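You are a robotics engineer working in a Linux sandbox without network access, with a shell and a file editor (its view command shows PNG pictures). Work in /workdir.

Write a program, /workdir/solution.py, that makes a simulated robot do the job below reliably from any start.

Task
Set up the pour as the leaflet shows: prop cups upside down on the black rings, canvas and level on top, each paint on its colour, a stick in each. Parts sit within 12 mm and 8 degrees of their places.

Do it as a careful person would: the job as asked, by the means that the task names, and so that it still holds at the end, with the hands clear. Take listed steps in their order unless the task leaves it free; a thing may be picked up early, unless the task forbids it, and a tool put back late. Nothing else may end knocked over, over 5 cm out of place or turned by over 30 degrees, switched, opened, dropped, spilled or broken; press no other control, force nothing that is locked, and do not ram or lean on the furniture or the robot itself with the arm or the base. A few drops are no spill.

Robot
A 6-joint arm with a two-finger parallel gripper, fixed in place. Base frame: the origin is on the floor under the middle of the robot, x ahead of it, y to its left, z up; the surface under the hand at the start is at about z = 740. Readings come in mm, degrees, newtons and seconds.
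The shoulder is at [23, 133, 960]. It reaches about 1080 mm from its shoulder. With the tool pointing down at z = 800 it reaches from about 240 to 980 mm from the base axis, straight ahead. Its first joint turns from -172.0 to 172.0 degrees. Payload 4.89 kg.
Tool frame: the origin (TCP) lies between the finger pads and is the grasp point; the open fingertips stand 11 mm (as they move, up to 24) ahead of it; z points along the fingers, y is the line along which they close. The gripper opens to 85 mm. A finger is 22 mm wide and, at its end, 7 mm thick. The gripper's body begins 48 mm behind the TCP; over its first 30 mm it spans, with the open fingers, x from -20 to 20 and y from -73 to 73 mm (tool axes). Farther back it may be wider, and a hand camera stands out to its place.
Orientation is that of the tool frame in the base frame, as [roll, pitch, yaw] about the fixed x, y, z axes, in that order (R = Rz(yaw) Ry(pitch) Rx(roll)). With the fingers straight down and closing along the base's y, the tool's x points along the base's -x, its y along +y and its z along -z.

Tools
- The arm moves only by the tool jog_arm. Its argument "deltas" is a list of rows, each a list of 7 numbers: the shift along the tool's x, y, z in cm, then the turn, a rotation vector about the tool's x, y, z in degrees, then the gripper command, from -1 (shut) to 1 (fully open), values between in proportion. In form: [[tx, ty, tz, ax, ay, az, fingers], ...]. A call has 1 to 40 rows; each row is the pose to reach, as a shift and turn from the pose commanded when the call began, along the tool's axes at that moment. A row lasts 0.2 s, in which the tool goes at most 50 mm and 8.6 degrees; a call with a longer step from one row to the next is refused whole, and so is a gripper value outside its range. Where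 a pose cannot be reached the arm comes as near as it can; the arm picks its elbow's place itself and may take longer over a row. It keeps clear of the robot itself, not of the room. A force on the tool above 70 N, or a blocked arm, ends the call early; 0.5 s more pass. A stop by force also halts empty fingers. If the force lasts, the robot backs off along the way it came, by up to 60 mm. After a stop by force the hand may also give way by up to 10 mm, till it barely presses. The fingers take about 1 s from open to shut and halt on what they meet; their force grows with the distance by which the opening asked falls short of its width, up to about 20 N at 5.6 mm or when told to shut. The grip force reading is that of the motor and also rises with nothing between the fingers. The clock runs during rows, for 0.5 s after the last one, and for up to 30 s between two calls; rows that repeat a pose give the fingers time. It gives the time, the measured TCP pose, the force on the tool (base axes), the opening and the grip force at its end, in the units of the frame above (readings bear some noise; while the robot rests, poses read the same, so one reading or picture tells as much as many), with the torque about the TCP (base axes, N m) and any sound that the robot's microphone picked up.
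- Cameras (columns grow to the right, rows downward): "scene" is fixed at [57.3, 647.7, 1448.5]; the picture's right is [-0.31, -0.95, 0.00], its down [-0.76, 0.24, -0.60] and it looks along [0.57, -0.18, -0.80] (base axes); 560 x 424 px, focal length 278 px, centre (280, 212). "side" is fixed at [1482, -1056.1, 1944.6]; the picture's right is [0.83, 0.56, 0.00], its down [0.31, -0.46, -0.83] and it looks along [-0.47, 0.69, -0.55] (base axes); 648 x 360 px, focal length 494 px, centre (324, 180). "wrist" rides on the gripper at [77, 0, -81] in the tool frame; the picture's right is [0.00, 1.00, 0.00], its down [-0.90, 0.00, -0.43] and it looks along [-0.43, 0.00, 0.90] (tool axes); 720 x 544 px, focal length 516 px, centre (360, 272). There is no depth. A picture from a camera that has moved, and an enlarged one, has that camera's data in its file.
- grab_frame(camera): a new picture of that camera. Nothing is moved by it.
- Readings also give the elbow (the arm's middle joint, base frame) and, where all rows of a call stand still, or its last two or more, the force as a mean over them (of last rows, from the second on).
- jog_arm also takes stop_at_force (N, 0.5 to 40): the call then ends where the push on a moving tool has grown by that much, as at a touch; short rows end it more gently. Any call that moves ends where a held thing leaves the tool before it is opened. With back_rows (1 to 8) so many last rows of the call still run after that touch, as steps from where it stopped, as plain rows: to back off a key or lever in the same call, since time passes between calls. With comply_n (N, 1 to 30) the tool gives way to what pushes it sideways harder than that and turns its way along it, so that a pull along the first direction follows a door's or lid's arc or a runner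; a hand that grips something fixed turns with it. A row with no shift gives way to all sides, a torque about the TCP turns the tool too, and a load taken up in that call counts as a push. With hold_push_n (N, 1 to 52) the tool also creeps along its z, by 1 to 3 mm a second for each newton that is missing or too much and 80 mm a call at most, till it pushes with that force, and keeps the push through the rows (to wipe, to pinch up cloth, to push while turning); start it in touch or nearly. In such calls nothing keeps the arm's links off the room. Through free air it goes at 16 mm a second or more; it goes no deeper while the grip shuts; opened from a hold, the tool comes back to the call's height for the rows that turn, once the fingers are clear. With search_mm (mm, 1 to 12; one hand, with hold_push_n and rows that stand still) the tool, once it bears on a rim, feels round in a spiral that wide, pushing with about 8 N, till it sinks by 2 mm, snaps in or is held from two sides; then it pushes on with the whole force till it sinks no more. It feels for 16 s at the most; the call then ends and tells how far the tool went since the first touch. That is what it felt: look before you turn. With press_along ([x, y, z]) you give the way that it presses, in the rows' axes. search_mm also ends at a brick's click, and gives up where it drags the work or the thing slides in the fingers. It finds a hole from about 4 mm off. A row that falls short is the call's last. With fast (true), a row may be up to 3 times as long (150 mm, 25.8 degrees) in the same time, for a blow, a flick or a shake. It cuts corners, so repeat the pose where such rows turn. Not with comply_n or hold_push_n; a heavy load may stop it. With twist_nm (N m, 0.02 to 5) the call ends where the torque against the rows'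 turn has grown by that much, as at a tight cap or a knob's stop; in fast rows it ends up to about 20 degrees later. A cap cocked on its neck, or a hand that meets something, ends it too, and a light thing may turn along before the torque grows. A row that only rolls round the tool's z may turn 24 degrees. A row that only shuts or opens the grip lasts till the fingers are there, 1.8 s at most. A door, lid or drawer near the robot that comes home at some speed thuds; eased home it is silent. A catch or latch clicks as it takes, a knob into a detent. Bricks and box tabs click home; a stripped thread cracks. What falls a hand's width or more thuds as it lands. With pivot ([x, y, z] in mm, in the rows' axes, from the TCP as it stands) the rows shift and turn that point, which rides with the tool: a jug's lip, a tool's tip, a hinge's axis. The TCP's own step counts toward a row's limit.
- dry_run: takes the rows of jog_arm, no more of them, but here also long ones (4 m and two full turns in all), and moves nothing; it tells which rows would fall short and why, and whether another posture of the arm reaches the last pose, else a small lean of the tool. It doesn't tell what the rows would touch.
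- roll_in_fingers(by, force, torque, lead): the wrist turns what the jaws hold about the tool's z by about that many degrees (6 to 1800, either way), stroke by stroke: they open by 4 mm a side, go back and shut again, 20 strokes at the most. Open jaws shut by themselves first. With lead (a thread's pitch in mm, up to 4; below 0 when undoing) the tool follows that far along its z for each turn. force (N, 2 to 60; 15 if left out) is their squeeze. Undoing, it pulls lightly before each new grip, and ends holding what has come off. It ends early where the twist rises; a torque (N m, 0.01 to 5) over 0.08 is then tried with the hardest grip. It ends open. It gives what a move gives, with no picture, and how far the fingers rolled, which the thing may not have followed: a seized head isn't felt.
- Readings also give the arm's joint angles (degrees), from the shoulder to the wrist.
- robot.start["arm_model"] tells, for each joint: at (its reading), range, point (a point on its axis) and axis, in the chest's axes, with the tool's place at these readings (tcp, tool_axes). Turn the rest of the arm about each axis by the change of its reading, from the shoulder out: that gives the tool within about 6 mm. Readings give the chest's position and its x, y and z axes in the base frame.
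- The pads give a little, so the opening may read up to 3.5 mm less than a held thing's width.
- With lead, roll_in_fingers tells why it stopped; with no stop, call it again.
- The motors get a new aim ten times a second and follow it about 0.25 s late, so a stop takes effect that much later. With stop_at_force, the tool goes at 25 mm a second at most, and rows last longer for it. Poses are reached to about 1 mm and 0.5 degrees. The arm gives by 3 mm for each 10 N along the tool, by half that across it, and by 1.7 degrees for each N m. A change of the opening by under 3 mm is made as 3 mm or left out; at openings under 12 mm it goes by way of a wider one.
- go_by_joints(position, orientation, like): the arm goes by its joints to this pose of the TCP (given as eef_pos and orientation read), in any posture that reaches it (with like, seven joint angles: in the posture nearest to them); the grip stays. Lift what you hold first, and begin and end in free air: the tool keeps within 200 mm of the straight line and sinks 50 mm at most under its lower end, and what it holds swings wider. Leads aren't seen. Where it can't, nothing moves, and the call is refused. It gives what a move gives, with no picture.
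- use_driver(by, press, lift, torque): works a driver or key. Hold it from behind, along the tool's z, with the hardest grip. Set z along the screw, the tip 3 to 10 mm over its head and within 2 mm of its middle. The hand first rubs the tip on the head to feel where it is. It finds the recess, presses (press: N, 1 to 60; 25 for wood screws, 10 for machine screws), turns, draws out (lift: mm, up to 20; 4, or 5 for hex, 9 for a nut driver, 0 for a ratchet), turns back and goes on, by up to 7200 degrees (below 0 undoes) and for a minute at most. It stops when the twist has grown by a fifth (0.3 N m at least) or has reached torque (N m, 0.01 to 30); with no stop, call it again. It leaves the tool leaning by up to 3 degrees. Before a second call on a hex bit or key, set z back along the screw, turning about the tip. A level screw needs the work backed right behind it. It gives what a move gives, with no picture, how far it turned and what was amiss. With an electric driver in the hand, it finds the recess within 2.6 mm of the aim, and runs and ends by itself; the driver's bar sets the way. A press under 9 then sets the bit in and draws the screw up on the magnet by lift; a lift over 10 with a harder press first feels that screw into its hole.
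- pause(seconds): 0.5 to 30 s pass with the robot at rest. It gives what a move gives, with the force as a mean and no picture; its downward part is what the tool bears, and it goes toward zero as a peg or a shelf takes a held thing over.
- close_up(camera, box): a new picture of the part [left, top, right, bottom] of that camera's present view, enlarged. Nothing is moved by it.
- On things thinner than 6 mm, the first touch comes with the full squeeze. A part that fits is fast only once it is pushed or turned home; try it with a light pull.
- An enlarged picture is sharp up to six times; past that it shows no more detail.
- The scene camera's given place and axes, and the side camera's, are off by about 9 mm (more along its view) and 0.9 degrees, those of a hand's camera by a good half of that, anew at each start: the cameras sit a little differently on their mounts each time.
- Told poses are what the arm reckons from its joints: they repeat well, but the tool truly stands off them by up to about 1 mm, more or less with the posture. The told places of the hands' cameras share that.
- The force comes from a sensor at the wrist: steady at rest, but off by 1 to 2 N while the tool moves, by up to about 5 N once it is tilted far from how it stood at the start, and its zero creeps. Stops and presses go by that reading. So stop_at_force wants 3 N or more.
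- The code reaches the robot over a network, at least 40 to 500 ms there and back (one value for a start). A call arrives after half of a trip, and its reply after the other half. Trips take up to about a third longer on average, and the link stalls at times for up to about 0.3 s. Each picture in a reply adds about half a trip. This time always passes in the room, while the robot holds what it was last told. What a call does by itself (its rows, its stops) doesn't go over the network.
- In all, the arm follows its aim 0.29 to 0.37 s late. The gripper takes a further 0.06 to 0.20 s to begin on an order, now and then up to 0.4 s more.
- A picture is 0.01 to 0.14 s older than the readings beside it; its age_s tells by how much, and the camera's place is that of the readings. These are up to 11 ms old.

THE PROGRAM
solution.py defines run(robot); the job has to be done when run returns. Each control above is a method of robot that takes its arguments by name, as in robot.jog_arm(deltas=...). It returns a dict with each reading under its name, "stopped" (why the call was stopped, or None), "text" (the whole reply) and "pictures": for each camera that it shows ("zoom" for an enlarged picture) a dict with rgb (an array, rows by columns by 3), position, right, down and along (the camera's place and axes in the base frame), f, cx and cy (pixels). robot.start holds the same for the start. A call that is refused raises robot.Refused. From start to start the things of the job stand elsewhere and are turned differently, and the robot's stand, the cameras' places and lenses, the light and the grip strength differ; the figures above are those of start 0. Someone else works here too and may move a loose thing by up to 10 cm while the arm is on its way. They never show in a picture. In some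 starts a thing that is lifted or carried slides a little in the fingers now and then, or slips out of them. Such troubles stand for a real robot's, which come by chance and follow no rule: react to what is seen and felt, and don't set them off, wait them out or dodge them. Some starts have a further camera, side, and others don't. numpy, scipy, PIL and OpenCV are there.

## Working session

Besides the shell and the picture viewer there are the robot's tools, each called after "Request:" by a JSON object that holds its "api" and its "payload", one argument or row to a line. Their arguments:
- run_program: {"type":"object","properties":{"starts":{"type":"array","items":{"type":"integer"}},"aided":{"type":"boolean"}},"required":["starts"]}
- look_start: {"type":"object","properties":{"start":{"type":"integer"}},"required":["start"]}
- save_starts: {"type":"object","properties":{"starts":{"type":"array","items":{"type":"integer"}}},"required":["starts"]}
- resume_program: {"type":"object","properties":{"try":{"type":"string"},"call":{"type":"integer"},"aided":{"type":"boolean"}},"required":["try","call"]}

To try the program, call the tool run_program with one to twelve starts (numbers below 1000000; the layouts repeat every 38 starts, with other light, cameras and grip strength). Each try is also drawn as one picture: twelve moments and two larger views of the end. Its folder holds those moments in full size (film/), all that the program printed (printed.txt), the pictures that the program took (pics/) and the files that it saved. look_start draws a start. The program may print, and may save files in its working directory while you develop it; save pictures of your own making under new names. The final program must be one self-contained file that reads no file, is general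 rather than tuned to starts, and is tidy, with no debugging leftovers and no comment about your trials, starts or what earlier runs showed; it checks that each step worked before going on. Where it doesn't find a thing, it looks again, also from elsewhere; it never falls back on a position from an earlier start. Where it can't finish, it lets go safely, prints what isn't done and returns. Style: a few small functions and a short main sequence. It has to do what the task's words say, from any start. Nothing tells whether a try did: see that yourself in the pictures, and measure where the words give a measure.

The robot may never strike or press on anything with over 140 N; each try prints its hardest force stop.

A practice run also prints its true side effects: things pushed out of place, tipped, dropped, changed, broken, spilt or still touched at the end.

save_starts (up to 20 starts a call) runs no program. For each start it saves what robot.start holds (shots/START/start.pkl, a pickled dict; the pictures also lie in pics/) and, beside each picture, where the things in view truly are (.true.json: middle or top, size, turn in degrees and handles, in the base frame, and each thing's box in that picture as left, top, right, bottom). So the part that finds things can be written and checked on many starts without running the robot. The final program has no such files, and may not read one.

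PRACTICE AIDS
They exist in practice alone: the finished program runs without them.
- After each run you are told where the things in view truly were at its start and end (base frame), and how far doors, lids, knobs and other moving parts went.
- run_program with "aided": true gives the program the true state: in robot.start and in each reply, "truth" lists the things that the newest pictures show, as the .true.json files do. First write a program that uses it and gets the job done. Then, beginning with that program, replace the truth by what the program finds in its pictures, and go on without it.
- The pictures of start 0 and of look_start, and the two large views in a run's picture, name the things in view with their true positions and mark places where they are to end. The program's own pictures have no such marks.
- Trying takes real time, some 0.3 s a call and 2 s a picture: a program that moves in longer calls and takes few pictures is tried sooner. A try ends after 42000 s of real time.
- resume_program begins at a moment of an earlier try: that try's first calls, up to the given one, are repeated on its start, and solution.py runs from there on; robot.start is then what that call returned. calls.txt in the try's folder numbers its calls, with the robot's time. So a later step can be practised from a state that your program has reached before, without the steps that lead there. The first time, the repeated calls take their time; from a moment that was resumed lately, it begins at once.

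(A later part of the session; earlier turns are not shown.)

```bash
cd /workdir && sed -n 420,1100p dev/main.py | head -c 29000
```

```text
# ---------------------------------------------------------------- the bench

@dataclass(eq=False)
class Part:
    name: str
    kind: Kind
    pose: np.ndarray
    tracked: bool = True
    toppled: bool = False

    @property
    def form(self):
        return TOPPLED[self.kind] if self.toppled else self.kind

    def covers(self, points, margin=0):
        return np.any([within(points, self.pose, a, b, r + margin) for a, b, r, _ in self.form.solids], 0)

    def sits_at(self, goal, tolerance=5):
        turned = abs(wrap(self.pose[3] - goal[3], self.form.symmetry)) if self.form.symmetry else 0
        return apart(self.pose, goal) < tolerance and abs(self.pose[2] - goal[2]) < 6 and turned < tolerance * .7


class Bench:
    """What stands where, kept up to date from pictures, and moves that keep clear of it."""
    CELL, CORNER, MIDDLE = 3, -300, np.array([520., 480, TABLE])

    def __init__(self, robot):
        self.arm, self.parts, self.mount, self.tray = Arm(robot), [], np.zeros(6), None
        self.places, self.full_slots = {}, list(SLOTS)

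    def every(self, kind):
        return [part for part in self.parts if part.kind is kind]

    def goal(self, part):
        return riding(self.tray.pose, self.places[part])

    def in_place(self, part, tolerance):
        return not part.toppled and part.sits_at(self.goal(part), tolerance)

    def sticks(self):
        return [Part('stick', STICK, riding(holder.pose, slot)) for holder in self.every(HOLDER) for slot in self.full_slots]

    def photo(self):
        return View(self.arm.robot.grab_frame(camera='wrist')['pictures']['wrist'], self.arm.gap, self.mount)

    def ground(self, point):
        """The height of the surface on which a thing at this point would stand."""
        if any(canvas.covers(point) and canvas.pose[2] == PROP_TOP for canvas in self.every(CANVAS)):
            return CANVAS_TOP
        return TRAY_FLOOR if self.tray.covers(point) else TABLE

    def bare_spot_behind(self, view, point):
        behind = view.eye + (point - view.eye) * (TRAY_FLOOR - view.eye[2]) / (point[2] - view.eye[2])
        return any(apart(behind, spot) < 22 and match(SPOT.outline, [view], np.r_[spot, 0], 2) > .55
                   for spot in placed(SPOTS, self.tray.pose))

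    def look_alike(self, part, views, pose):
        """Whether something else may pass for the part at this pose: the tray's rim, a bare spot or another thing."""
        if part.kind is CANVAS:
            return abs(wrap(pose[3] - part.pose[3], 180)) > 45
        return (part.kind is PAINT and any(self.bare_spot_behind(view, pose[:3] + 35 * UP) for view in views)
                or any(other.covers(pose) for other in self.parts if other is not part and other.kind in (part.kind, HOLDER, BLOCK)))

    def relocate(self, part, views, centre, radius, least=None):
        """Searches for a part, a cup also tilted or toppled unless it has a score to beat; tells whether it was found."""
        forms = [part.form] if least or part.kind not in TOPPLED else [part.kind, *PERCHED[part.kind], TOPPLED[part.kind]]
        for form in forms:
            for pose, score in form.search(views, centre, radius, 12):
                if score > (least or SURE + .05) and not self.look_alike(part, views, pose):
                    part.pose = np.r_[at(pose, self.ground(pose) if part.kind.grip_height else pose[2]), pose[3]]
                    part.toppled = form.slant > 0
                    return True
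        return False

    def track(self, part, view):
        """Updates the pose of a part that the view should show; tells whether it was seen."""
        if view.shows(placed(part.form.outline[:, :3], part.pose)).mean() < .7:
            return False
        pose, score = part.form.refine([view], part.pose, 4)
        if score < SURE:
            return self.relocate(part, [view], part.pose, 130)
        part.pose = pose
        self.relocate(part, [view], pose, 130, score + .1)
        return True

    def look(self):
        view = self.photo()
        return view, [part for part in self.parts if part.tracked and self.track(part, view)]

    def inspect(self, point, distance, turn=0):
        """Looks at a point from that far away, with the camera turned that much from the robot's side."""
        for lean in (0, 12, 24, 36):
            R = down(bearing(point) + turn, lean)
            p = point[:3] - R.apply(np.array([-.43, 0, .9]) * distance + (77, 0, -81))
            if self.arm.reaches(p, R):
                self.travel(p, bearing(point) + turn, lean, OPEN)
                break
        return self.look()

    def sweep(self, radius, z, lean):
        """Pictures of the whole table, taken on an arc above everything on it."""
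        views = []
        for azimuth in sorted(range(-4, 82, 17), reverse=bearing(self.arm.p) > 40):
            self.travel(at(unit(azimuth) * radius, z), azimuth, lean, OPEN)
            views.append(self.photo())
        return views

    def seek(self, part):
        """Finds a part from further back, then from either side, then anywhere on the table."""
        for distance, turn in ((330, 0), (400, 45), (400, -45)):
            view, seen = self.inspect(part.pose, distance, turn)
            if part in seen or self.relocate(part, [view], part.pose, 300):
                return
        if not self.relocate(part, self.sweep(560, 1150, 10), at(part.pose, TABLE), 800):
            raise Unfinished(f'the {part.name} cannot be found')

    def face(self, part):
        """Looks squarely at an oblong part, or else seeks it; returns the view."""
        for _ in range(TRIES):
            view, seen = self.inspect(part.pose, 340, self.away(part.pose) - bearing(part.pose))
            if part in seen:
                return view
            self.seek(part)
        raise Unfinished(f'the {part.name} cannot be made out')

    def heights(self, margin, *without):
        """A function that gives the top of whatever stands within the margin of each point."""
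        steps = np.arange(self.CORNER, 1300, self.CELL)
        cells = np.stack(np.meshgrid(steps, steps, indexing='ij'), -1)
        tops = np.full(cells.shape[:2], float(TABLE))
        for part in self.parts + self.sticks():
            for a, b, rounding, height in part.form.solids if part not in without else ():
                tops = np.maximum(tops, within(cells, part.pose, a, b, rounding + margin) * (part.pose[2] + height))

        def top(points):
            cell = np.clip(np.rint((points[..., :2] - self.CORNER) / self.CELL), 0, len(steps) - 1).astype(int)
            return tops[cell[..., 0], cell[..., 1]]
        return top

    def stances(self, part, pose, headings, leans):
        """Each (heading, lean) in which the open hand fits around a part at this pose, the roomiest and plainest first."""
        shape, now = hand_shape(part.kind.entry_gap), bearing(self.arm.R.apply(Y)) - 90
        options = sorted(product(headings, leans), key=lambda pair: 6 * abs(pair[1]) + .5 * abs(wrap(pair[0] - now))
                         + .6 * abs(wrap(pair[0] - bearing(pose))))
        for margin in (14, 8, 3, 0):
            top = self.heights(margin, part, self.tray)
            for heading, lean in options:
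                R = down(heading, lean)
                p = grip_point(part, pose, R)
                points = p + R.apply(shape)
                if (points[:, 2] > top(points) + 2).all() and self.arm.reaches(p, R) and self.arm.reaches(above(p), R):
                    yield heading, lean

    def travel(self, goal, heading, lean, gap, load=None):
        """Goes to a pose over or around what is in the way; a load stays as low as it safely can."""
        arm, start = self.arm, self.arm.p
        heading_now = bearing(arm.R.apply(Y)) - 90
        lean_now = np.degrees(np.arcsin(arm.R.apply(UP) @ unit(heading_now)))
        ends = [bearing(p) - 15 + wrap(h - bearing(p) + 15) for p, h in ((start, heading_now), (goal, heading))]
        count = int(max(apart(start, goal) / 18, abs(ends[1] - ends[0]) / 6, abs(lean - lean_now) / 6)) + 3
        progress = np.linspace(0, 1, count) ** 2
        if np.hypot(*goal[:2]) > np.hypot(*start[:2]):
            progress = 1 - progress[::-1]
        turns = [down(ends[0] + t * (ends[1] - ends[0]), lean_now + t * (lean - lean_now)) for t in progress]
        shape = hand_shape(max(gap, arm.gap))
        if load:
            a, b, rounding, height = load.form.solids[0]
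            underside = oblong(a, b, 0)[0] if a else circle(rounding, 0)[0]
            shape = np.r_[shape, arm.R.inv().apply(placed(np.r_[underside, underside + height * UP], load.pose) - start)]
        for route in self.routes(start, goal, np.array([R.apply(shape) for R in turns]), load):
            if all(arm.reaches(p, R) for p, R in zip(route[1:], turns[1:])):
                arrived = arm.follow([(route[0], arm.R, arm.gap)] + [(p, R, gap) for p, R in zip(route, turns)])
                if arrived or load and not arm.holds():
                    return arrived
                break
        raise Unfinished('the way is blocked')

    def routes(self, start, goal, swept, load):
        """Ways on which the swept points pass over everything, the roomiest and then the shortest and lowest first."""
        for margin in (12, 5, 0):
            top, plans = self.heights(margin, load), []
            for corners in self.detours(start, goal, 7 if load else 3):
                route = along([start, *corners, goal], len(swept))
                needed = (top(route[:, None] + swept) - swept[..., 2]).max(1) + 14
                route[:, 2] = np.max([route[:, 2], needed, np.r_[needed[1:], 0], np.r_[0, needed[:-1]]], 0)
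                length = np.linalg.norm(np.diff(np.r_[[start], route, [goal]], axis=0), axis=1).sum()
                plans.append((length * (1 + (route[:, 2] - start[2]).mean() / 20 if load else 1), route))
            yield from (route for _, route in sorted(plans, key=lambda plan: plan[0])[:60])

    def detours(self, start, goal, choices):
        """Corners to go by: none, or two that stay behind the tray's front edge, over the table."""
        yield []
        side, way = unit(bearing(goal - start) + 90), goal - start
        offsets = np.linspace(-25, 25, 2 * choices + 1) * choices
        for (t, u), a, b in product(((.05, .95), (.3, .7)), offsets, offsets):
            corners = [start + way * t + side * a, start + way * u + side * b]
            if not self.tray or all((p - self.tray.pose[:3]) @ unit(self.away()) > -120 for p in corners):
                yield corners

    def away(self, pose=None):
        """The heading across the tray, or another oblong, that points away from the robot."""
        pose = self.tray.pose if pose is None else pose
        return bearing(pose) + wrap(pose[3] + 90 - bearing(pose), 180)


def grip_point(part, pose, R):
    return at(pose, pose[2] + part.form.grip_height - 10) - R.apply(UP) * 10


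def above(p):
    return at(p, max(HOVER, p[2] + 40))


# ---------------------------------------------------------------- finding everything

def find_tray(bench, views):
    """Finds the tray and calibrates the camera on its marks."""
    guesses = [np.r_[pose[:3] - unit(pose[3] + turn) * SPOTS[:, 0].mean(), pose[3] + turn]
               for pose, _ in PALETTE.search(views, at(bench.MIDDLE, TRAY_FLOOR), 600, 3) for turn in (0, 180)]
    tray = max(guesses, key=lambda guess: len(mark_sightings(views, guess)))
    for turn in (80, -80):
        heading = bench.away(tray) + turn
        bench.travel(at(tray[:3] - unit(heading) * 110, 1060), heading, 0, OPEN)
        views.append(bench.photo())
    bench.mount, tray = calibrate(views, tray)
    bench.tray = Part('tray', TRAY, tray)
    bench.parts.append(bench.tray)


WANTED = (('canvas', CANVAS, BLOCK_TOP, 1), ('prop cup', PROP, TABLE, 4), ('paint cup', PAINT, TABLE, 4),
          ('level', LEVEL, TABLE, 1), ('stick holder', HOLDER, TABLE, 1), ('leaflet', LEAFLET, TABLE, 1))


def find_parts(bench, views):
    """Adds the parts that the views show to the bench; returns the names of those still missing."""
    for name, kind, z, count in WANTED:
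        if len(bench.every(kind)) < count:
            margin = 120 if kind is LEAFLET else 10

            def free(places):
                return ~np.any([part.covers(places, margin) for part in bench.parts], 0)
            for pose, score in kind.search(views, at(bench.MIDDLE, z), 720, 2 * count + 4, free):
                if score > SURE and free(pose) and len(bench.every(kind)) < count:
                    bench.parts.append(Part(name, kind, pose, kind is not LEAFLET))
    return [name for name, kind, _, count in WANTED if len(bench.every(kind)) < count]


def assign_places(bench, views):
    """Each paint gets the spot of its colour; the nearest props, needing the least lean, get the tightest rings."""
    (canvas,), (level,), paints = bench.every(CANVAS), bench.every(LEVEL), bench.every(PAINT)
    props = sorted(bench.every(PROP), key=lambda prop: np.hypot(*prop.pose[:2]))
    rings = sorted(RINGS, key=lambda ring: apart(riding(bench.tray.pose, ring), canvas.pose))
    spot_hues = [mean_hue(views, spot + circle(12, 0)[0]) for spot in placed(SPOTS, bench.tray.pose)]
    cup_hues = [mean_hue(views, placed(np.r_[circle(24, 32)[0], circle(10, 42)[0]], cup.pose)) for cup in paints]
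    order = linear_sum_assignment(abs(wrap(np.subtract.outer(spot_hues, cup_hues))))[1]
    bench.places = {**dict(zip(props, rings)), canvas: at(RINGS.mean(0), PROP_TOP - TRAY_FLOOR),
                    level: at(RINGS.mean(0), CANVAS_TOP - TRAY_FLOOR), **{paints[i]: spot for i, spot in zip(order, SPOTS)}}


def survey(bench):
    """Finds all parts and where each of them belongs."""
    bench.arm.move(at(bench.arm.p, max(bench.arm.p[2], 1060)), gap=OPEN)
    views = bench.sweep(560, 1150, 10)
    find_tray(bench, views)
    if find_parts(bench, views):
        views += bench.sweep(700, 1080, 15)
        missing = find_parts(bench, views)
        if missing:
            raise Unfinished(f"there is no sight of the {', '.join(missing)}")
    bench.parts.append(Part('block', BLOCK, bench.every(CANVAS)[0].pose - (0, 0, 40, 0), False))
    assign_places(bench, views)


# ---------------------------------------------------------------- cups and level

def plan_grip(bench, part):
    """The hand's (heading, lean) at the part and at its place, such that the part arrives upright.

    Where the hand cannot come square to an oblong thing it comes askew, and the jaws turn the thing into line.
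    """
    def headings(kind, pose):
        return pose[3] + np.array([0, 180]) if kind.symmetry else bench.away() + np.arange(0, 360, 7.5)

    goal = bench.goal(part)
    at_goal = cache(lambda lean: next(bench.stances(part, goal, headings(part.kind, goal), [lean]), None))
    for skew in (0, 10, -10, 20, -20) if part.form.symmetry else (0,):
        for heading, lean in bench.stances(part, part.pose, headings(part.form, part.pose) + skew, range(-40, 49, 8)):
            upright = lean + part.form.slant * np.sign(unit(heading) @ unit(part.pose[3]))
            if abs(upright) <= 52 and at_goal(upright):
                return (heading, lean), at_goal(upright)
    raise Unfinished(f'there is no room for the hand at the {part.name}')


def hover(bench, part):
    """Brings the open hand over a part until a last look finds all as planned; returns the plan for the grip."""
    for _ in range(TRIES + 1):
        form, expected = part.form, {other: other.pose.copy() for other in bench.parts}
        (heading, lean), last = plan_grip(bench, part)
        p = above(grip_point(part, part.pose, down(heading, lean)))
        bench.travel(p, heading, lean / 2 if part.toppled else lean, max(form.entry_gap, 60))
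        bench.arm.move(p)
        seen = bench.look()[1]
        if part not in seen:
            bench.seek(part)
        elif part.form is form and all(other.sits_at(expected[other]) for other in seen):
            return (heading + (wrap(part.pose[3] - expected[part][3], 180) if form.symmetry else 0), lean), last
    raise Unfinished(f'the {part.name} cannot be approached')


def take(arm, part, R):
    """Grips a part from above; tells whether it is held."""
    p = grip_point(part, part.pose, R)
    arm.move(at(p, arm.p[2]), R, part.kind.entry_gap)
    if not arm.move(p, step=10, stop_at_force=5):
        return False
    arm.grip(part.form.grip_gap)
    return arm.holds()


def let_go(arm, gap):
    arm.grip(gap)
    arm.move(above(arm.p), step=15)


def put(bench, part):
    """Carries a cup or the level to its place, as often as it takes for a look to find it there."""
    arm = bench.arm
    for _ in range(TRIES + 2):
        first, last = hover(bench, part)
        if bench.in_place(part, 5):
            return
        if take(arm, part, down(*first)):
            p, part.pose[3] = grip_point(part, bench.goal(part), down(*last)), first[0]
            bench.travel(p + 14 * UP, *last, arm.gap, part)
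            if arm.holds():
                arm.move(p + 14 * UP, step=15)
                arm.move(p - UP, step=1.5, stop_at_force=3)
                part.pose = bench.goal(part)
            else:
                part.pose[:3] = at(arm.p, bench.ground(arm.p))
            part.toppled = False
        let_go(arm, part.kind.entry_gap)
    raise Unfinished(f'the {part.name} does not stay in its place')


def misplaced(bench, parts, tolerance):
    """Looks at the places of these parts from above; returns the parts that are not there."""
    middle = np.mean([bench.goal(part)[:3] for part in parts], 0) + 30 * UP
    view, seen = bench.inspect(middle, 340, bench.away() - bearing(middle))
    for part in parts:
        if part not in seen and not bench.track(part, view):
            bench.seek(part)
    return [part for part in parts if not bench.in_place(part, tolerance)]


def put_all(bench, kind):
    """Puts the parts of a kind in their places, until one look finds them all there."""
    parts = left = [part for part in bench.places if part.kind is kind]
    for _ in range(TRIES):
        for part in left:
            put(bench, part)
        left = misplaced(bench, parts, 7)
        if not left:
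            return
    raise Unfinished(f'the {left[0].name} does not stay in its place')


# ---------------------------------------------------------------- canvas

def overhang(bench, canvas):
    """How far the canvas lies to the left of its block's middle."""
    return (canvas.pose - bench.every(BLOCK)[0].pose)[:3] @ unit(bench.away(canvas.pose) + 90)


def slide_canvas(bench):
    """Pushes the canvas along its block, off the tray and far enough for a finger to pass under it."""
    arm, canvas = bench.arm, bench.every(CANVAS)[0]
    for _ in range(TRIES):
        bench.face(canvas)
        if overhang(bench, canvas) > 17:
            return
        heading = bench.away(canvas.pose) + 90
        touch = at(canvas.pose[:3] - unit(heading) * 112.5, BLOCK_TOP + 15)
        bench.travel(at(touch - unit(heading) * 10, HOVER), heading, 0, OPEN)
        if arm.move(touch - unit(heading) * 10, step=10, stop_at_force=5):
            arm.move(touch + unit(heading) * (22 - overhang(bench, canvas)), step=4, stop_at_force=10)
            canvas.pose[:2] += (arm.p - touch)[:2]
            arm.move(arm.p - unit(heading) * 6)
        arm.move(at(arm.p, HOVER))
    raise Unfinished('the canvas does not slide on its block')


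def jaws(bench, pose, offset, skew, tilt, lift, gap, depth=24):
    """The hand on the canvas's near edge, which rests on the lower pad, lifted by so much."""
    heading = bench.away(pose)
    R = down(heading, 90 - tilt) * Rotation.from_euler('ZY', [90, skew], degrees=True)
    rest = pose[:3] - unit(heading) * 76 + unit(heading + 90) * offset + UP * lift
    return rest + R.apply([0, gap / 2, depth - fingertip(gap)]), R, gap


def plan_canvas_grip(bench, canvas, goal):
    """A place on the near edge, beside the block, and the least skew with which the arm gets there."""
    for skew in range(0, 41, 5):
        offset = 54 - overhang(bench, canvas) + skew / 4 if canvas.pose[2] < PROP_TOP else 0
        poses = [jaws(bench, pose, offset, skew, 8, lift, OPEN, depth)
                 for pose in (canvas.pose, goal) for lift, depth in ((90, -30), (-3, -30), (-3, 24), (60, 24))]
        if all(bench.arm.reaches(p, R, HAND_LEVEL) for p, R, _ in poses) and bench.arm.can_follow(poses):
            return offset, skew
    raise Unfinished('the canvas is out of reach')


def take_canvas(bench, pose, grip):
    """Slides the hand over the canvas's near edge and shuts it while rising; tells whether the canvas is held."""
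    arm, (front, R, _) = bench.arm, jaws(bench, pose, *grip, 8, -3, OPEN, -20)
    if not (arm.follow([(at(front, 910), R, OPEN), (front, R, OPEN)], 25)
            and arm.follow([jaws(bench, pose, *grip, 8, -3, OPEN)], 8, stop_at_force=6)):
        return False
    arm.follow([jaws(bench, pose, *grip, 8, min(20, 2.3 * k - 3), OPEN - 5 * k) for k in range(1, 14)])
    arm.move(jaws(bench, pose, *grip, 8, 20, 17)[0], gap=0)
    arm.grip(0)
    return arm.holds(17)


def carry_canvas(bench, canvas, goal):
    """Lays the canvas on the props with a level hand, and backs out."""
    arm, grip = bench.arm, plan_canvas_grip(bench, canvas, goal)
    if take_canvas(bench, canvas.pose, grip):
        over_props, R, _ = jaws(bench, goal, *grip, 5, 45, 17, 22)
        if arm.move(at(arm.p, 850), step=10) and arm.move(over_props, R, step=20, turn=4) and arm.holds():
            arm.move(over_props - 24 * UP, step=10)
            arm.move(over_props - 33 * UP, step=1, stop_at_force=3)
        elif arm.holds():
            raise Unfinished('the way is blocked')
        canvas.pose = min(canvas.pose, goal.copy(), key=lambda pose: apart(pose, arm.p))
    if not arm.gap:
        arm.follow([(arm.p + UP * max(0, k - 8), arm.R, 17 + 4 * k) for k in range(1, 12)])
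    arm.move(arm.p - arm.R.apply(UP) * 45, step=10)
    p, turn = arm.forward(HAND_LEVEL)[:2]
    arm.follow([(at(arm.p, 880), arm.R, arm.gap), (p, Rotation.from_matrix(turn), OPEN)])


def lay_canvas(bench):
    arm, canvas, halfway = bench.arm, bench.every(CANVAS)[0], .6 * HAND_DOWN + .4 * HAND_LEVEL
    for _ in range(TRIES):
        if canvas.pose[2] == BLOCK_TOP:
            slide_canvas(bench)
        for hidden in bench.every(PROP) + [bench.tray]:
            hidden.tracked = False
        bench.travel(at(unit(55) * 520, 1120), 55, 0, OPEN)
        arm.swing(halfway, HAND_LEVEL)
        carry_canvas(bench, canvas, bench.goal(canvas))
        arm.swing(halfway, HAND_DOWN)
        bench.face(canvas)
        if bench.in_place(canvas, 7):
            canvas.tracked = False
            return
    raise Unfinished('the canvas does not lie square on the props')


# ---------------------------------------------------------------- sticks

def draw_stick(bench, cup):
    """Draws the next stick out of the holder; returns it and the hand's lean against it, if it is held."""
    arm, holder = bench.arm, bench.every(HOLDER)[0]
    bench.full_slots.sort(key=lambda slot: apart(riding(holder.pose, slot), bench.tray.pose))
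    stick, heading = bench.sticks()[0], bench.away(holder.pose)
    lean = next((lean for lean in range(8, 41, 4) if arm.reaches(at(stick.pose, 925), down(heading, lean))
                 and arm.reaches(at(cup.pose[:3] + 30 * unit(bench.away()), 900), down(bench.away(), lean - 20))), 40)
    p = above(grip_point(stick, stick.pose, down(heading, lean)))
    bench.travel(p, heading, lean, 50)
    arm.move(p)
    stick.pose, score = STICK.search([bench.look()[0]], stick.pose, 9, 1)[0]
    if score > SURE and take(arm, stick, arm.R) and arm.holds(10) and arm.move(arm.p + UP * 45, step=10):
        stick.pose[2] += 45
        del bench.full_slots[0]
        return stick, lean


def count_sticks(bench):
    holder = bench.every(HOLDER)[0]
    view = bench.face(holder)
    bench.full_slots = [slot for slot in SLOTS if STICK.search([view], riding(holder.pose, slot), 6, 1)[0][1] > SURE]


def find_fallen_stick(bench, places):
    """The two ends of a stick near one of these places that is neither in the holder nor set in a cup."""
    tops = ([stick.pose[:3] + 114 * UP for stick in bench.sticks()]
            + [placed(stick_ends(54), stick.pose)[1] for stick in bench.every(STIRRER)])
    for place in places:
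        views = [bench.inspect(at(place, TABLE), 380, turn)[0] for turn in (70, 0, -70)]
        found = [(score, placed(stick_ends(pitch), pose)) for pitch, kind in FALLEN.items()
                 for pose, score in kind.search(views, at(place, TABLE + 2), 140, 4)]
        for score, ends in sorted(found, key=lambda pair: -pair[0]):
            if score > .48 and all(np.linalg.norm(ends[1] - top) > 22 for top in tops):
                return ends
    raise Unfinished('a stick that fell cannot be found')


def pinches(bench, ends):
    """Each way to pinch a fallen stick near an end, so that a hand leaning by at most 52 degrees holds it upright."""
    for length, (foot, top) in product((104, 84), (ends[::1], ends[::-1])):
        axis = (top - foot) / 114
        spot, slant = foot + axis * length, np.degrees(np.arccos(axis[2]))
        leans = [lean for lean in range(-48, 41, 8) if 0 <= lean + slant <= 52]
        grip = Part('stick', STICK, np.r_[at(spot, max(spot[2], 763)) - 102 * UP, 0])
        for heading, lean in islice(bench.stances(grip, grip.pose, [bearing(axis)], leans), 1):
            yield foot, at(spot, max(spot[2], 754)) - 10 * down(heading, lean).apply(UP), heading, lean, slant


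def pick_up_stick(bench, ends, choice):
    """Pinches a fallen stick; returns it and the hand's lean against it, if it is held."""
    arm, ways = bench.arm, list(pinches(bench, ends))
    if not ways:
        raise Unfinished('a stick that fell is out of reach')
    foot, p, heading, lean, slant = ways[choice % len(ways)]
    bench.travel(above(p), heading, lean, STICK.entry_gap)
    arm.move(above(p))
    if arm.move(p + 16 * UP, step=10, stop_at_force=5):
        for gap in (15, 7, 0):
            arm.move(p, step=1.5, stop_at_force=4)
            arm.grip(gap)
        if arm.holds():
            return Part('stick', STICK, np.r_[foot, 0]), lean + slant


def stand_stick(bench, stick, lean, cup):
    """Lowers the held stick into a cup and leans it on the rim; tells whether it is seen there."""
    arm, heading, across = bench.arm, bench.away(), unit(bench.tray.pose[3] + 90)
    foot, sense = arm.R.inv().apply(stick.pose[:3] - arm.p), np.sign(across @ unit(heading))

    def holding(rise, tilt):
        R = down(heading, min(lean - sense * tilt, 56))
        return cup.pose[:3] + UP * (3 + rise) - 11 * across - R.apply(foot), R, 0

    if not bench.travel(holding(68, 0)[0], heading, lean, 0, stick):
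        return False
    arm.follow([holding(68, 0), holding(14, 0)], 15)
    arm.follow([holding(14 - 2 * k, 5 * k) for k in range(1, 5)])
    arm.follow([holding(0, 20)], 1, stop_at_force=3)
    arm.grip(30)
    arm.move(arm.p + UP * 40, gap=60, step=15)
    expected = riding(np.r_[cup.pose[:3], bench.tray.pose[3]], 22 * Y)
    for look in (bench.look, partial(bench.inspect, cup.pose, 330)):
        pose, score = STIRRER.search([look()[0]], expected, 12)[0]
        if score > SURE:
            bench.parts.append(Part('stick', STIRRER, pose, False))
            return True
    return False


def add_stick(bench, cup):
    """Gets a stick into the cup: a fallen one if there is any, else the next from the holder."""
    places = [cup.pose, bench.every(HOLDER)[0].pose]
    for attempt in range(TRIES + 2):
        if len(bench.full_slots) + len(bench.every(STIRRER)) < len(SLOTS):
            held = pick_up_stick(bench, find_fallen_stick(bench, places), attempt - 1)
        else:
            held = draw_stick(bench, cup)
        if held and stand_stick(bench, *held, cup):
            return
        places.insert(0, bench.arm.p)
        let_go(bench.arm, STICK.entry_gap)
        count_sticks(bench)
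    raise Unfinished('a stick does not stay in its cup')


def add_sticks(bench):
    for cup in [part for part in bench.places if part.kind is PAINT]:
        add_stick(bench, cup)


# ---------------------------------------------------------------- the job

def look_over(bench):
    """A last look at the canvas and the level, and at the paints with their sticks."""
    wrong = misplaced(bench, bench.every(CANVAS) + bench.every(LEVEL), 11) + misplaced(bench, bench.every(PAINT), 11)
    view = bench.photo()
    wrong += [stick for stick in bench.every(STIRRER) if STIRRER.search([view], stick.pose, 6, 1)[0][1] < SURE]
    if wrong:
        raise Unfinished(f"these are out of place: {', '.join(part.name for part in wrong)}")


def withdraw(arm):
    """Sets down whatever is still held and takes the hand clear."""
    if arm.gap < 55 and arm.holds():
        arm.move(at(arm.p, TABLE + 25), step=5, stop_at_force=3)
        arm
```

```bash
cd /workdir && tail -50 dev/main.py; echo ------; cat dev/rl.py; echo ------; cat dev/harness.py; echo -----; cat dev/topple.py; echo ------; cat dev/top.py; echo -----; cat dev/ed.py; ls; ls dev
```

```text
        let_go(bench.arm, STICK.entry_gap)
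        count_sticks(bench)
    raise Unfinished('a stick does not stay in its cup')


def add_sticks(bench):
    for cup in [part for part in bench.places if part.kind is PAINT]:
        add_stick(bench, cup)


# ---------------------------------------------------------------- the job

def look_over(bench):
    """A last look at the canvas and the level, and at the paints with their sticks."""
    wrong = misplaced(bench, bench.every(CANVAS) + bench.every(LEVEL), 11) + misplaced(bench, bench.every(PAINT), 11)
    view = bench.photo()
    wrong += [stick for stick in bench.every(STIRRER) if STIRRER.search([view], stick.pose, 6, 1)[0][1] < SURE]
    if wrong:
        raise Unfinished(f"these are out of place: {', '.join(part.name for part in wrong)}")


def withdraw(arm):
    """Sets down whatever is still held and takes the hand clear."""
    if arm.gap < 55 and arm.holds():
        arm.move(at(arm.p, TABLE + 25), step=5, stop_at_force=3)
        arm.grip(arm.reply['finger_gap'] + 20)
    arm.move(arm.p - arm.R.apply(UP) * 50, step=15)
    arm.move(at(arm.p * .9, max(arm.p[2], 1000)))


STEPS = {'finding the parts': survey,
         'making room at the rings': slide_canvas,
         'props on the rings': partial(put_all, kind=PROP),
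         'canvas on the props': lay_canvas,
         'level on the canvas': partial(put_all, kind=LEVEL),
         'paints on their colours': partial(put_all, kind=PAINT),
         'a stick in each paint': add_sticks,
         'last look': look_over}


def run(robot):
    bench, to_do = Bench(robot), list(STEPS)
    try:
        for name, step in STEPS.items():
            step(bench)
            to_do.remove(name)
        print('The pour is set up.')
    except (Unfinished, robot.Refused) as trouble:
        print(f"Stopped because {trouble}. Not done: {'; '.join(to_do)}.")
    withdraw(bench.arm)
------
import sys,re,glob,json; sys.path.insert(0,'/workdir/dev')
import numpy as np,cv2
from main import *
from common import loadpic
np.set_printoptions(precision=1,suppress=True,linewidth=200)
def vec(l,k=0): return np.array(re.findall(r'\[([^]]*)\]',l)[k].split(),float)
class Run:
    def __init__(s,name):
        s.d=glob.glob('/workdir/runs/'+name)[0]; s.L=open(s.d+'/log.txt').read().split('\n')
        s.mount=[vec(l) for l in s.L if l.startswith('  mount')][0]
        files=sorted(f for f in glob.glob(s.d+'/pics/*_wrist.png') if '000_' not in f); s.pics={}; gap=85; k=0
        for l in s.L:
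            m=re.search(r' g([\d.]+)/',l)
            if m: gap=float(m.group(1))
            if ' PIC ' in l and k<len(files): s.pics[int(l.split()[0])]=(files[k],gap,l); k+=1
    def view(s,n): f,g,_=s.pics[n]; return View(loadpic(f),g,s.mount)
    def file(s,n): return s.pics[n][0]
    def parts(s): return [(l[7:l.index('[')-1],vec(l)) for l in s.L if l.startswith('  part')]
def draw(v,items,im=None):
    im=v.picture['rgb'][:,:,::-1].copy() if im is None else im
    for outline,pose in items:
        P=placed(outline[:,:3],pose); F=placed(outline[:,6:9],pose*(0,0,0,1))
        for p,f,u in zip(P,F,v.pixel(P)):
            if f@(v.eye-p)>0: cv2.circle(im,tuple(int(round(x)) for x in np.clip(u,-9,9999)),2,(0,255,0),-1)
    return im
def tile(ims,cols=2,w=640,out='/tmp/t.png'):
    ims=[cv2.resize(i,(w,int(w*i.shape[0]/i.shape[1])),interpolation=cv2.INTER_AREA) for i in ims]
    while len(ims)%cols: ims.append(ims[0]*0)
    cv2.imwrite(out,np.vstack([np.hstack(ims[j:j+cols]) for j in range(0,len(ims),cols)]))
------


# ================= dev harness
import traceback as _tb, time as _time
_L = open('log.txt', 'w', buffering=1)
def _f(v, n=0): return '[' + ' '.join('%.*f' % (n, x) for x in v) + ']'
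class _Logged:
    def __init__(s, r): s.r, s.start, s.Refused, s.n = r, r.start, r.Refused, 0
    def __getattr__(s, name):
        def call(**kw):
            s.n += 1
            who = '/'.join(f.name for f in _tb.extract_stack()[:-1] if f.name not in ('run', '<module>', 'call', '<listcomp>', 'follow', 'photo', '_look2', 'put_all', 'set_props', 'lay_canvas', 'add_sticks', 'survey') and 'solution' in f.filename)
            try: o = getattr(s.r, name)(**kw)
            except s.Refused as e:
                print(s.n, name, who, 'REFUSED', e, file=_L); raise
            if name == 'grab_frame':
                s.last = o
                print(s.n, 'PIC', who, file=_L)
                for t in o.get('truth') or []: print('      truth', t['name'], _f(t['centre'], 1), t.get('yaw'), t.get('size'), file=_L)
            elif name == 'dry_run': print(s.n, 'DRY', who, o['text'][:150], file=_L)
            else:
                print(s.n, 't%.0f' % o['t'], name[:3] + str(len(kw.get('deltas', ''))), who, _f(o['eef_pos']), _f(o['orientation']), 'F', _f(o['contact_force'], 1), 'g%.1f/%.1f' % (o['finger_gap'], o['grasp_force']),
                      ('STOP:' + o['stopped'][:70] + (" row's line" if "row's line" in o['stopped'] else '')) if o['stopped'] else '', ('HEARD:' + str(o['heard'])) if o.get('heard') else '', file=_L)
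            return o
        return call
_look = Bench.look
def _look2(b):
    before = {p: p.pose.copy() for p in b.parts}
    v, seen = _look(b)
    for p in seen:
        d = apart(before[p], p.pose)
        print("    saw", p.name + (" TOPPLED" if p.toppled else ""), _f(p.pose, 1), 'd%.1f' % d, 's%.2f' % match(p.form.outline, [v], p.pose, 2), 'JUMP' if d > 8 else '', file=_L)
    return v, seen
Bench.look = _look2
_survey = survey
def survey(b):
    t = _time.time(); o = _survey(b)
    print('  mount', _f(b.mount, 1), 'cpu %.0f' % (_time.time() - t), file=_L)
    for p in b.parts: print('  part', p.name, _f(p.pose, 1), file=_L)
    return o
STEPS['finding the parts'] = survey
_lo = look_over
def look_over(b):
    try: _lo(b)
    finally:
        v = View(b.arm.robot.last['pictures']['wrist'], 85, b.mount)
        print('  FINAL stirrers', _f([STIRRER.search([v], s.pose, 6, 1)[0][1] for s in b.every(STIRRER)], 2), 'off', _f([apart(p.pose, b.goal(p)) for p in b.places], 1), file=_L)
STEPS['last look'] = look_over
_run = run
def run(robot):
    try: _run(_Logged(robot))
    except Exception:
        print(_tb.format_exc()[-600:])
-----


# ---- topple injection: lays some cups on their side, somewhere along their way
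_put = put
_trng = None
def put(bench, part):
    global _trng
    arm = bench.arm
    if _trng is None: _trng = np.random.default_rng(int(abs(arm.robot.start['eef_pos'][0]) * 10) + SEED)
    g = _trng
    if part.kind in TOPPLED and not hasattr(part, 'done') and g.random() < TOPPLE[part.name]:
        part.done = True
        hover(bench, part)
        H = bench.away() + np.arange(0, 360, 7.5)
        for _ in range(40):
            t = g.uniform(0, 1); q = part.pose * (1 - t) + bench.goal(part) * t + np.r_[g.uniform(-30, 30, 2), 0, 0]
            q[2] = bench.ground(q) + 6
            if any(o.covers(q, 50) for o in bench.parts if o is not part and o is not bench.tray): continue
            l1, l2 = ((32, -40), (-32, 40))[g.integers(2)]
            a = next(bench.stances(part, part.pose, H, [l1]), None); b = next(bench.stances(part, q, [g.uniform(0, 360)], [l2]), None)
            if a and b:
                try:
                    p = above(grip_point(part, part.pose, down(*a))); bench.travel(p, *a, 68)
                    if take(arm, part, down(*a)):
                        p = grip_point(part, q, down(*b)) - (10 if part.kind is PAINT else 0) * UP
                        bench.travel(p + 14 * UP, *b, arm.gap, part); arm.move(p, step=3, stop_at_force=3)
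                        part.pose[:3] = at(arm.p, bench.ground(arm.p))
                        print('  TOPPLE', part.name, _f(q), 'top toward %.0f' % (b[0] + (0 if l2 < 0 else 180)), file=_L)
                except Unfinished as e:
                    print('  inject failed', e, file=_L); arm.move(arm.p - 30 * UP, step=3, stop_at_force=3)
                let_go(arm, 68)
                break
        try: _put(bench, part); print('  RESULT ok', part.name, file=_L)
        except Unfinished as e: print('  RESULT', e, file=_L); raise
    else: _put(bench, part)
_pg = plan_grip
def plan_grip(bench, part):
    o = _pg(bench, part)
    if part.toppled: print('  PLAN toppled', _f(part.pose), _f(o[0]), _f(o[1]), file=_L)
    return o
del STEPS['a stick in each paint'], STEPS['last look']
------
import sys,re,glob
for d in sorted(glob.glob('/workdir/runs/%s*'%sys.argv[1])):
    print('==',d.split('/')[-1]); on=False; n=0; out=[]
    for l in open(d+'/log.txt').read().split('\n'):
        m=re.match(r'(\d+) ',l)
        if m: n=int(m.group(1))
        if l.startswith('  TOPPLE'): on=True; out=[str(n)+l]
        elif on:
            if 'RESULT' in l: print(' | '.join(out+[l.strip()])); on=False
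            elif 'PLAN' in l: out.append('plan'+l.split(']',1)[1])
            elif 'saw' in l and ('TOPPLED' in l or 'JUMP' in l): out.append('%d%s'%(n,re.sub(r'\.\d\b','',l[7:]).replace(' cup','').replace('TOPPLED','T').replace(' JUMP','')))
            elif 'PIC' in l and 'seek' in l: out.append('%d seek'%n)
            elif 'take/grip' in l and 'jog25' in l: out.append('%d grip %s'%(n,re.search(r'g[\d.]+/[\d.]+',l).group(0)))
            elif 'STOP' in l: out.append('%d STOP %s z%s'%(n,l.split()[3],re.findall(r'\[([^]]*)\]',l)[0].split()[2]))
            if 'HEARD' in l: out.append('%d'%n+l[l.index('HEARD'):])
-----
class Ed:
    def __init__(s,f='/workdir/dev/main.py'): s.f=f; s.s=open(f).read()
    def __call__(s,a,b):
        assert s.s.count(a)==1,(s.s.count(a),a); s.s=s.s.replace(a,b)
    def between(s,a,z,b):
        assert s.s.count(a)==1,(s.s.count(a),a); i=s.s.index(a); j=s.s.index(z,i+1); s.s=s.s[:i]+b+s.s[j:]
    def save(s): open(s.f,'w').write(s.s)
dev
pics
runs
shots
solution.py
start0
base.py
build.sh
canv.py
common.py
data.py
ed.py
ev.py
fake.py
fakeall.sh
grips.py
gripsum.py
gripx.py
harness.py
head.py
inject.py
kin2.py
kin3.py
kin_test.py
layouts.pkl
leaf.png
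leaf2.png
m_scene_0.png
m_scene_12.png
m_scene_24.png
m_scene_36.png
m_wrist_0.png
m_wrist_12.png
m_wrist_24.png
m_wrist_36.png
main.py
main_v029.py
main_v032.py
main_v033.py
montage.py
mounts.pkl
plot.py
proto.py
proto2.py
rl.py
see.py
see0.py
shots.py
stats.py
sum.py
t.png
t1.py
t2.py
t3.py
t4.py
t5.py
tile.py
top.py
topple.py
```

```bash
cd /workdir && ls runs | tail -60 | tr '\n' ' '; echo; python dev/top.py 034 | cut -c1-600; grep -n -A14 'PIC' runs/034*start3/log.txt | sed -n 200,260p; nproc
```

```text
029_start125 029_start126 029_start128 029_start130 030_start131 030_start132 030_start133 030_start134 030_start135 030_start136 030_start137 030_start138 030_start139 030_start140 030_start141 030_start142 031_start125 031_start128 031_start130 031_start134 031_start137 031_start142 032_start128 032_start130 032_start133 032_start137 032_start139 032_start141 033_start143 033_start144 033_start145 033_start146 033_start147 033_start148 033_start149 033_start150 033_start151 033_start152 033_start153 033_start154 034_start0 034_start1 034_start2 034_start4 034_start5 034_start7 035_start0 035_start143 035_start2 035_start5 036_start110 036_start121 036_start122 036_start130 036_start139 036_start2 037_start0 037_start103 037_start122 037_start2 
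== 034_start0
66  TOPPLE prop cup [411 551 750 304] top toward 98 | 73 prop T [416 562 744 93] d7 s0.51  | plan [93 -40] [104 52] | 76 prop T [415 561 744 93] d0 s0.66  | 79 grip g48.3/6.1 | 80 STOP put/put/take/grip z775 | 87 STOP put/put/move z780 | RESULT ok prop cup
113  TOPPLE prop cup [462 381 750 306] top toward 191 | 120 prop T [447 390 744 195] d12 s0.68 | plan [376 40] [37 -52] | 123 prop T [448 389 744 194] d1 s0.65  | 126 grip g45.6/3.0 | 132 STOP put/put/move z777 | RESULT ok prop cup
244  TOPPLE paint cup [545 218 750 268] top toward 271 | 251 paint T [539 223 744 266] d13 s0.41 | plan [446 32] [352 -49] | 254 paint T [536 223 744 269] d3 s0.40  | 257 grip g45.9/3.9 | 263 STOP put/put/move z774 | RESULT ok paint cup
284  TOPPLE paint cup [654 342 750 225] top toward 140 | 291 paint T [650 324 744 134] d21 s0.40 | plan [134 -32] [119 49] | 294 paint T [649 325 744 133] d0 s0.57  | 297 grip g46.2/4.2 | 301 STOP put/put/travel z815 | 304 STOP put/put/move z774 | RESULT ok paint cup
323  TOPPLE paint cup [697 109 746 126] top toward 134 | 330 paint [691 103 740 179] d9 s0.24 | 336 grip g49.3/0.0 | 346 paint T [712 105 740 126] d25 s0.53 | plan [306 32] [337 -49] | 349 paint T [713 105 740 126] d0 s0.43  | 352 grip g45.9/3.1 | 356 STOP put/put/travel z795 | RESULT ok paint cup
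== 034_start1
180  TOPPLE paint cup [697 425 746 167] top toward 175 | 187 paint T [701 419 740 176] d12 s0.50 | plan [357 32] [376 -49] | 190 paint T [700 419 740 175] d1 s0.33  | 193 grip g46.8/3.5 | 194 STOP put/put/take/grip z773 | 208 STOP put/put/move z776 | RESULT ok paint cup
239  TOPPLE paint cup [635 279 746 184] top toward 205 | 248 seek | 250 seek | 256 grip g48.0/1.7 | RESULT ok paint cup
281  TOPPLE paint cup [659 425 746 187] top toward 445 | 288 paint T [658 401 740 77] d31 s0.42 | plan [77 -32] [136 49] | 291 paint T [657 405 740 88] d4 s0.55  | plan [89 -32] [136 49] | 294 paint T [657 405 740 89] d0 s0.53  | 297 grip g46.1/4.6 | 303 STOP put/put/move z773 | 317 grip g48.9/3.2 | 323 STOP put/put/move z794 | RESULT ok paint cup
342  TOPPLE paint cup [726 517 746 53] top toward 280 | 349 paint T [731 519 740 283] d9 s0.51 | plan [283 -32] [128 49] | 352 paint T [732 520 740 283] d1 s0.68  | 355 grip g41.6/14.2 | 356 STOP put/put/take/grip z772 | 379 seek | RESULT there is no room for the hand at the paint cup
== 034_start2
77  TOPPLE prop cup [410 405 750 310] top toward 141 | 84 prop T [399 413 744 140] d7 s0.52  | plan [140 -40] [45 52] | 87 prop T [399 413 744 140] d0 s0.62  | 90 grip g45.2/1.7 | 96 STOP put/put/move z778 | RESULT ok prop cup
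185  TOPPLE paint cup [633 355 750 148] top toward 353 | 192 paint T [630 361 744 354] d11 s0.53 | plan [354 -32] [68 49] | 195 paint T [629 359 744 352] d2 s0.49  | 198 grip g45.6/1.6 | RESULT ok paint cup
223  TOPPLE paint cup [628 273 746 227] top toward 144 | 230 paint [631 266 740 204] d13 s0.18 | 239 grip g48.8/0.0 | 249 paint [633 272 740 189] d9 s0.28 | 255 grip g51.6/17.1 | 262 STOP put/put/travel z797 | 270 paint T [636 277 740 356] d94 s0.33 | plan [356 -32] [128 49] | 273 paint T [641 277 740 359] d4 s0.30  | 276 grip g45.2/2.1 | 282 STOP put/put/move z786 | 289 paint T [535 268 744 306] d14 s0.43 | plan [486 32] [360 -49] | 292 paint T [535 268 744 307] d0 s0.36  | 295 grip g45.6/2.5 | RESULT ok paint cup
320  TOPPLE paint cup [686 200 746 70] top toward 295 | 327 paint T [690 202 740 297] d9 s0.51 | plan [297 -32] [143 49] | 330 paint T [691 203 740 296] d1 s0.65  | 333 grip g45.6/2.0 | RESULT ok paint cup
360  TOPPLE paint cup [584 155 746 82] top toward 44 | 367 paint [583 145 740 100] d15 s0.22 | 373 grip g48.0/0.6 | 383 paint [591 136 740 122] d9 s0.21 | 389 grip g48.0/0.1 | 402 grip g47.6/0.1 | 415 grip g47.6/0.0 | 428 grip g47.6/0.0 | 441 grip g47.6/0.0 | RESULT the paint cup does not stay in its place
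== 034_start4
39  TOPPLE prop cup [369 681 746 6] top toward 188 | 46 prop T [353 681 740 190] d9 s0.54 | plan [210 -40] [111 52] | 49 prop T [355 681 740 190] d1 s0.67  | 52 grip g45.2/0.2 | 53 STOP put/put/take/grip z772 | 60 STOP put/put/move z782 | RESULT ok prop cup
79  TOPPLE prop cup [463 635 746 68] top toward 334 | 86 prop T [510 708 740 309] d87 s0.43 | plan [490 40] [51 -52] | 89 prop T [517 713 740 306] d8 s0.65 | plan [487 48] [58 -44] | 92 prop T [517 713 740 306] d0 s0.64  | 95 grip g45.6/1.0 | 101 STOP put/put/move z778 | 102 STOP put/put/move z777 | RESULT ok prop cup
122  TOPPLE prop cup [450 730 746 22] top toward 338 | 129 prop T [460 724 740 338] d5 s0.53  | plan [339 -40] [43 52] | 132 prop T [460 725 740 339] d1 s0.64  | 135 grip g46.0/1.9 | 141 STOP put/put/move z777 | RESULT ok prop cup
225  TOPPLE paint cup [827 29 746 11] top toward 62 | 232 paint T [815 30 740 64] d15 s0.64 | plan [64 -32] [66 49] | 235 paint T [814 30 740 65] d1 s0.69  | 238 grip g50.1/1.5 | 244 STOP put/put/move z776 | RESULT ok paint cup
298  TOPPLE paint cup [715 187 746 51] top toward 109 | 305 paint T [711 182 740 108] d10 s0.54 | plan [289 32] [381 -49] | 308 paint T [712 183 740 109] d1 s0.38  | 311 grip g46.4/2.8 | RESULT ok paint cup
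== 034_start5
164  TOPPLE paint cup [618 246 746 108] top toward 87 | 171 paint T [613 238 740 87] d15 s0.55 | plan [87 -32] [67 49] | 174 paint T [612 238 740 88] d0 s0.68  | 177 grip g46.0/3.4 | 183 STOP put/put/move z777 | RESULT ok paint cup
202  TOPPLE paint cup [756 91 746 32] top toward 347 | 209 paint [746 95 740 258] d17 s0.30 | 215 grip g48.1/0.1 | 228 grip g48.1/0.1 | 241 grip g48.1/0.1 | 254 grip g48.1/0.1 | 267 grip g48.1/0.0 | 280 grip g48.1/0.0 | RESULT the paint cup does not stay in its place
== 034_start7
78  TOPPLE prop cup [457 705 746 230] top toward 498 | 87 seek | 92 seek | 94 seek | 96 seek | 98 seek | 100 seek | 102 seek | 104 seek | 106 seek | 108 seek | 114 seek | plan [336 -40] [110 52] | 117 prop T [449 713 740 144] d24 s0.55 | plan [325 40] [350 -52] | 120 prop T [455 708 740 142] d8 s0.40 | RESULT the prop cup cannot be approached
2grep: runs/034*start3/log.txt: No such file or directory
```

```bash
cd /workdir && grep -n -A16 '^209 PIC' runs/034_start5/log.txt | cut -c1-200; grep -n -A16 '^174 PIC' runs/034_start5/log.txt | cut -c1-200
```

```text
645:209 PIC put/put/hover/look
646-      truth marked pouring tray [430.0 435.0 746.0] -45.0 [420.0, 240.0, 12.0]
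647-      truth empty prop cup [351.0 594.0 772.0] -77.0 [55.0, 54.0, 56.0]
648-      truth empty prop cup [271.0 514.0 772.0] -20.0 [55.0, 54.0, 56.0]
649-      truth empty prop cup [388.0 397.0 772.0] -60.0 [55.0, 54.0, 56.0]
650-      truth empty prop cup [468.0 477.0 772.0] -26.0 [55.0, 54.0, 56.0]
651-      truth oblong blank canvas [373.0 496.0 809.0] -45.0 [203.0, 152.0, 17.0]
652-      truth pocket level [371.0 496.0 831.0] 135.0 [100.0, 18.0, 28.0]
653-      truth pink banded cup [670.0 97.0 768.0] 122.0 [55.0, 54.0, 56.0]
654-      truth blue banded cup [591.0 160.0 768.0] 164.0 [55.0, 54.0, 56.0]
655-      truth purple banded cup [453.0 340.0 772.0] -100.0 [55.0, 54.0, 56.0]
656-      truth teal banded cup [751.0 92.0 763.0] 87.0 [55.0, 54.0, 56.0]
657-      truth short stir stick [835.0 187.0 803.0] 141.0 [114.0, 10.0, 2.0]
658-      truth stick holder [790.0 224.0 758.0] -39.0 [170.0, 50.0, 36.0]
659-    saw paint cup [746.1 95.9 740.0 258.7] d17.8 s0.30 JUMP
660-210 t550 jog6 put/put/hover/travel [746 96 830] [180 -0 -172] F [0.7 -0.1 0.3] g68.0/0.0  
661-211 t552 jog2 put/put/hover/move [746 96 830] [180 -0 -172] F [0.9 0.1 0.3] g68.0/0.0  
567:174 PIC put/put/hover/look
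568-      truth marked pouring tray [430.0 435.0 746.0] -45.0 [420.0, 240.0, 12.0]
569-      truth empty prop cup [351.0 594.0 772.0] -77.0 [55.0, 54.0, 56.0]
570-      truth empty prop cup [271.0 514.0 772.0] -20.0 [55.0, 54.0, 56.0]
571-      truth empty prop cup [388.0 397.0 772.0] -60.0 [55.0, 54.0, 56.0]
572-      truth empty prop cup [468.0 477.0 772.0] -26.0 [55.0, 54.0, 56.0]
573-      truth oblong blank canvas [373.0 496.0 809.0] -45.0 [203.0, 152.0, 17.0]
574-      truth pocket level [371.0 496.0 831.0] 135.0 [100.0, 18.0, 28.0]
575-      truth pink banded cup [670.0 97.0 768.0] 122.0 [55.0, 54.0, 56.0]
576-      truth blue banded cup [591.0 160.0 768.0] 164.0 [55.0, 54.0, 56.0]
577-      truth purple banded cup [613.0 238.0 763.0] -32.0 [55.0, 54.0, 56.0]
578-      truth teal banded cup [775.0 57.0 768.0] 148.0 [55.0, 54.0, 56.0]
579-      truth stick holder [790.0 224.0 758.0] -39.0 [170.0, 50.0, 36.0]
580-    saw paint cup TOPPLED [612.9 238.3 740.0 88.3] d0.3 s0.68 
581-175 t460 jog4 put/put/take/move [614 244 830] [-180 -32 -92] F [1.4 -0.2 -0.9] g68.0/0.0  
582-176 t463 jog7 put/put/take/move [613 244 772] [-180 -32 -92] F [1.5 -0.4 -0.2] g68.0/0.1  
583-177 t470 jog25 put/put/take/grip [613 244 773] [-180 -32 -92] F [1.5 -0.1 0.1] g46.0/3.4  
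```

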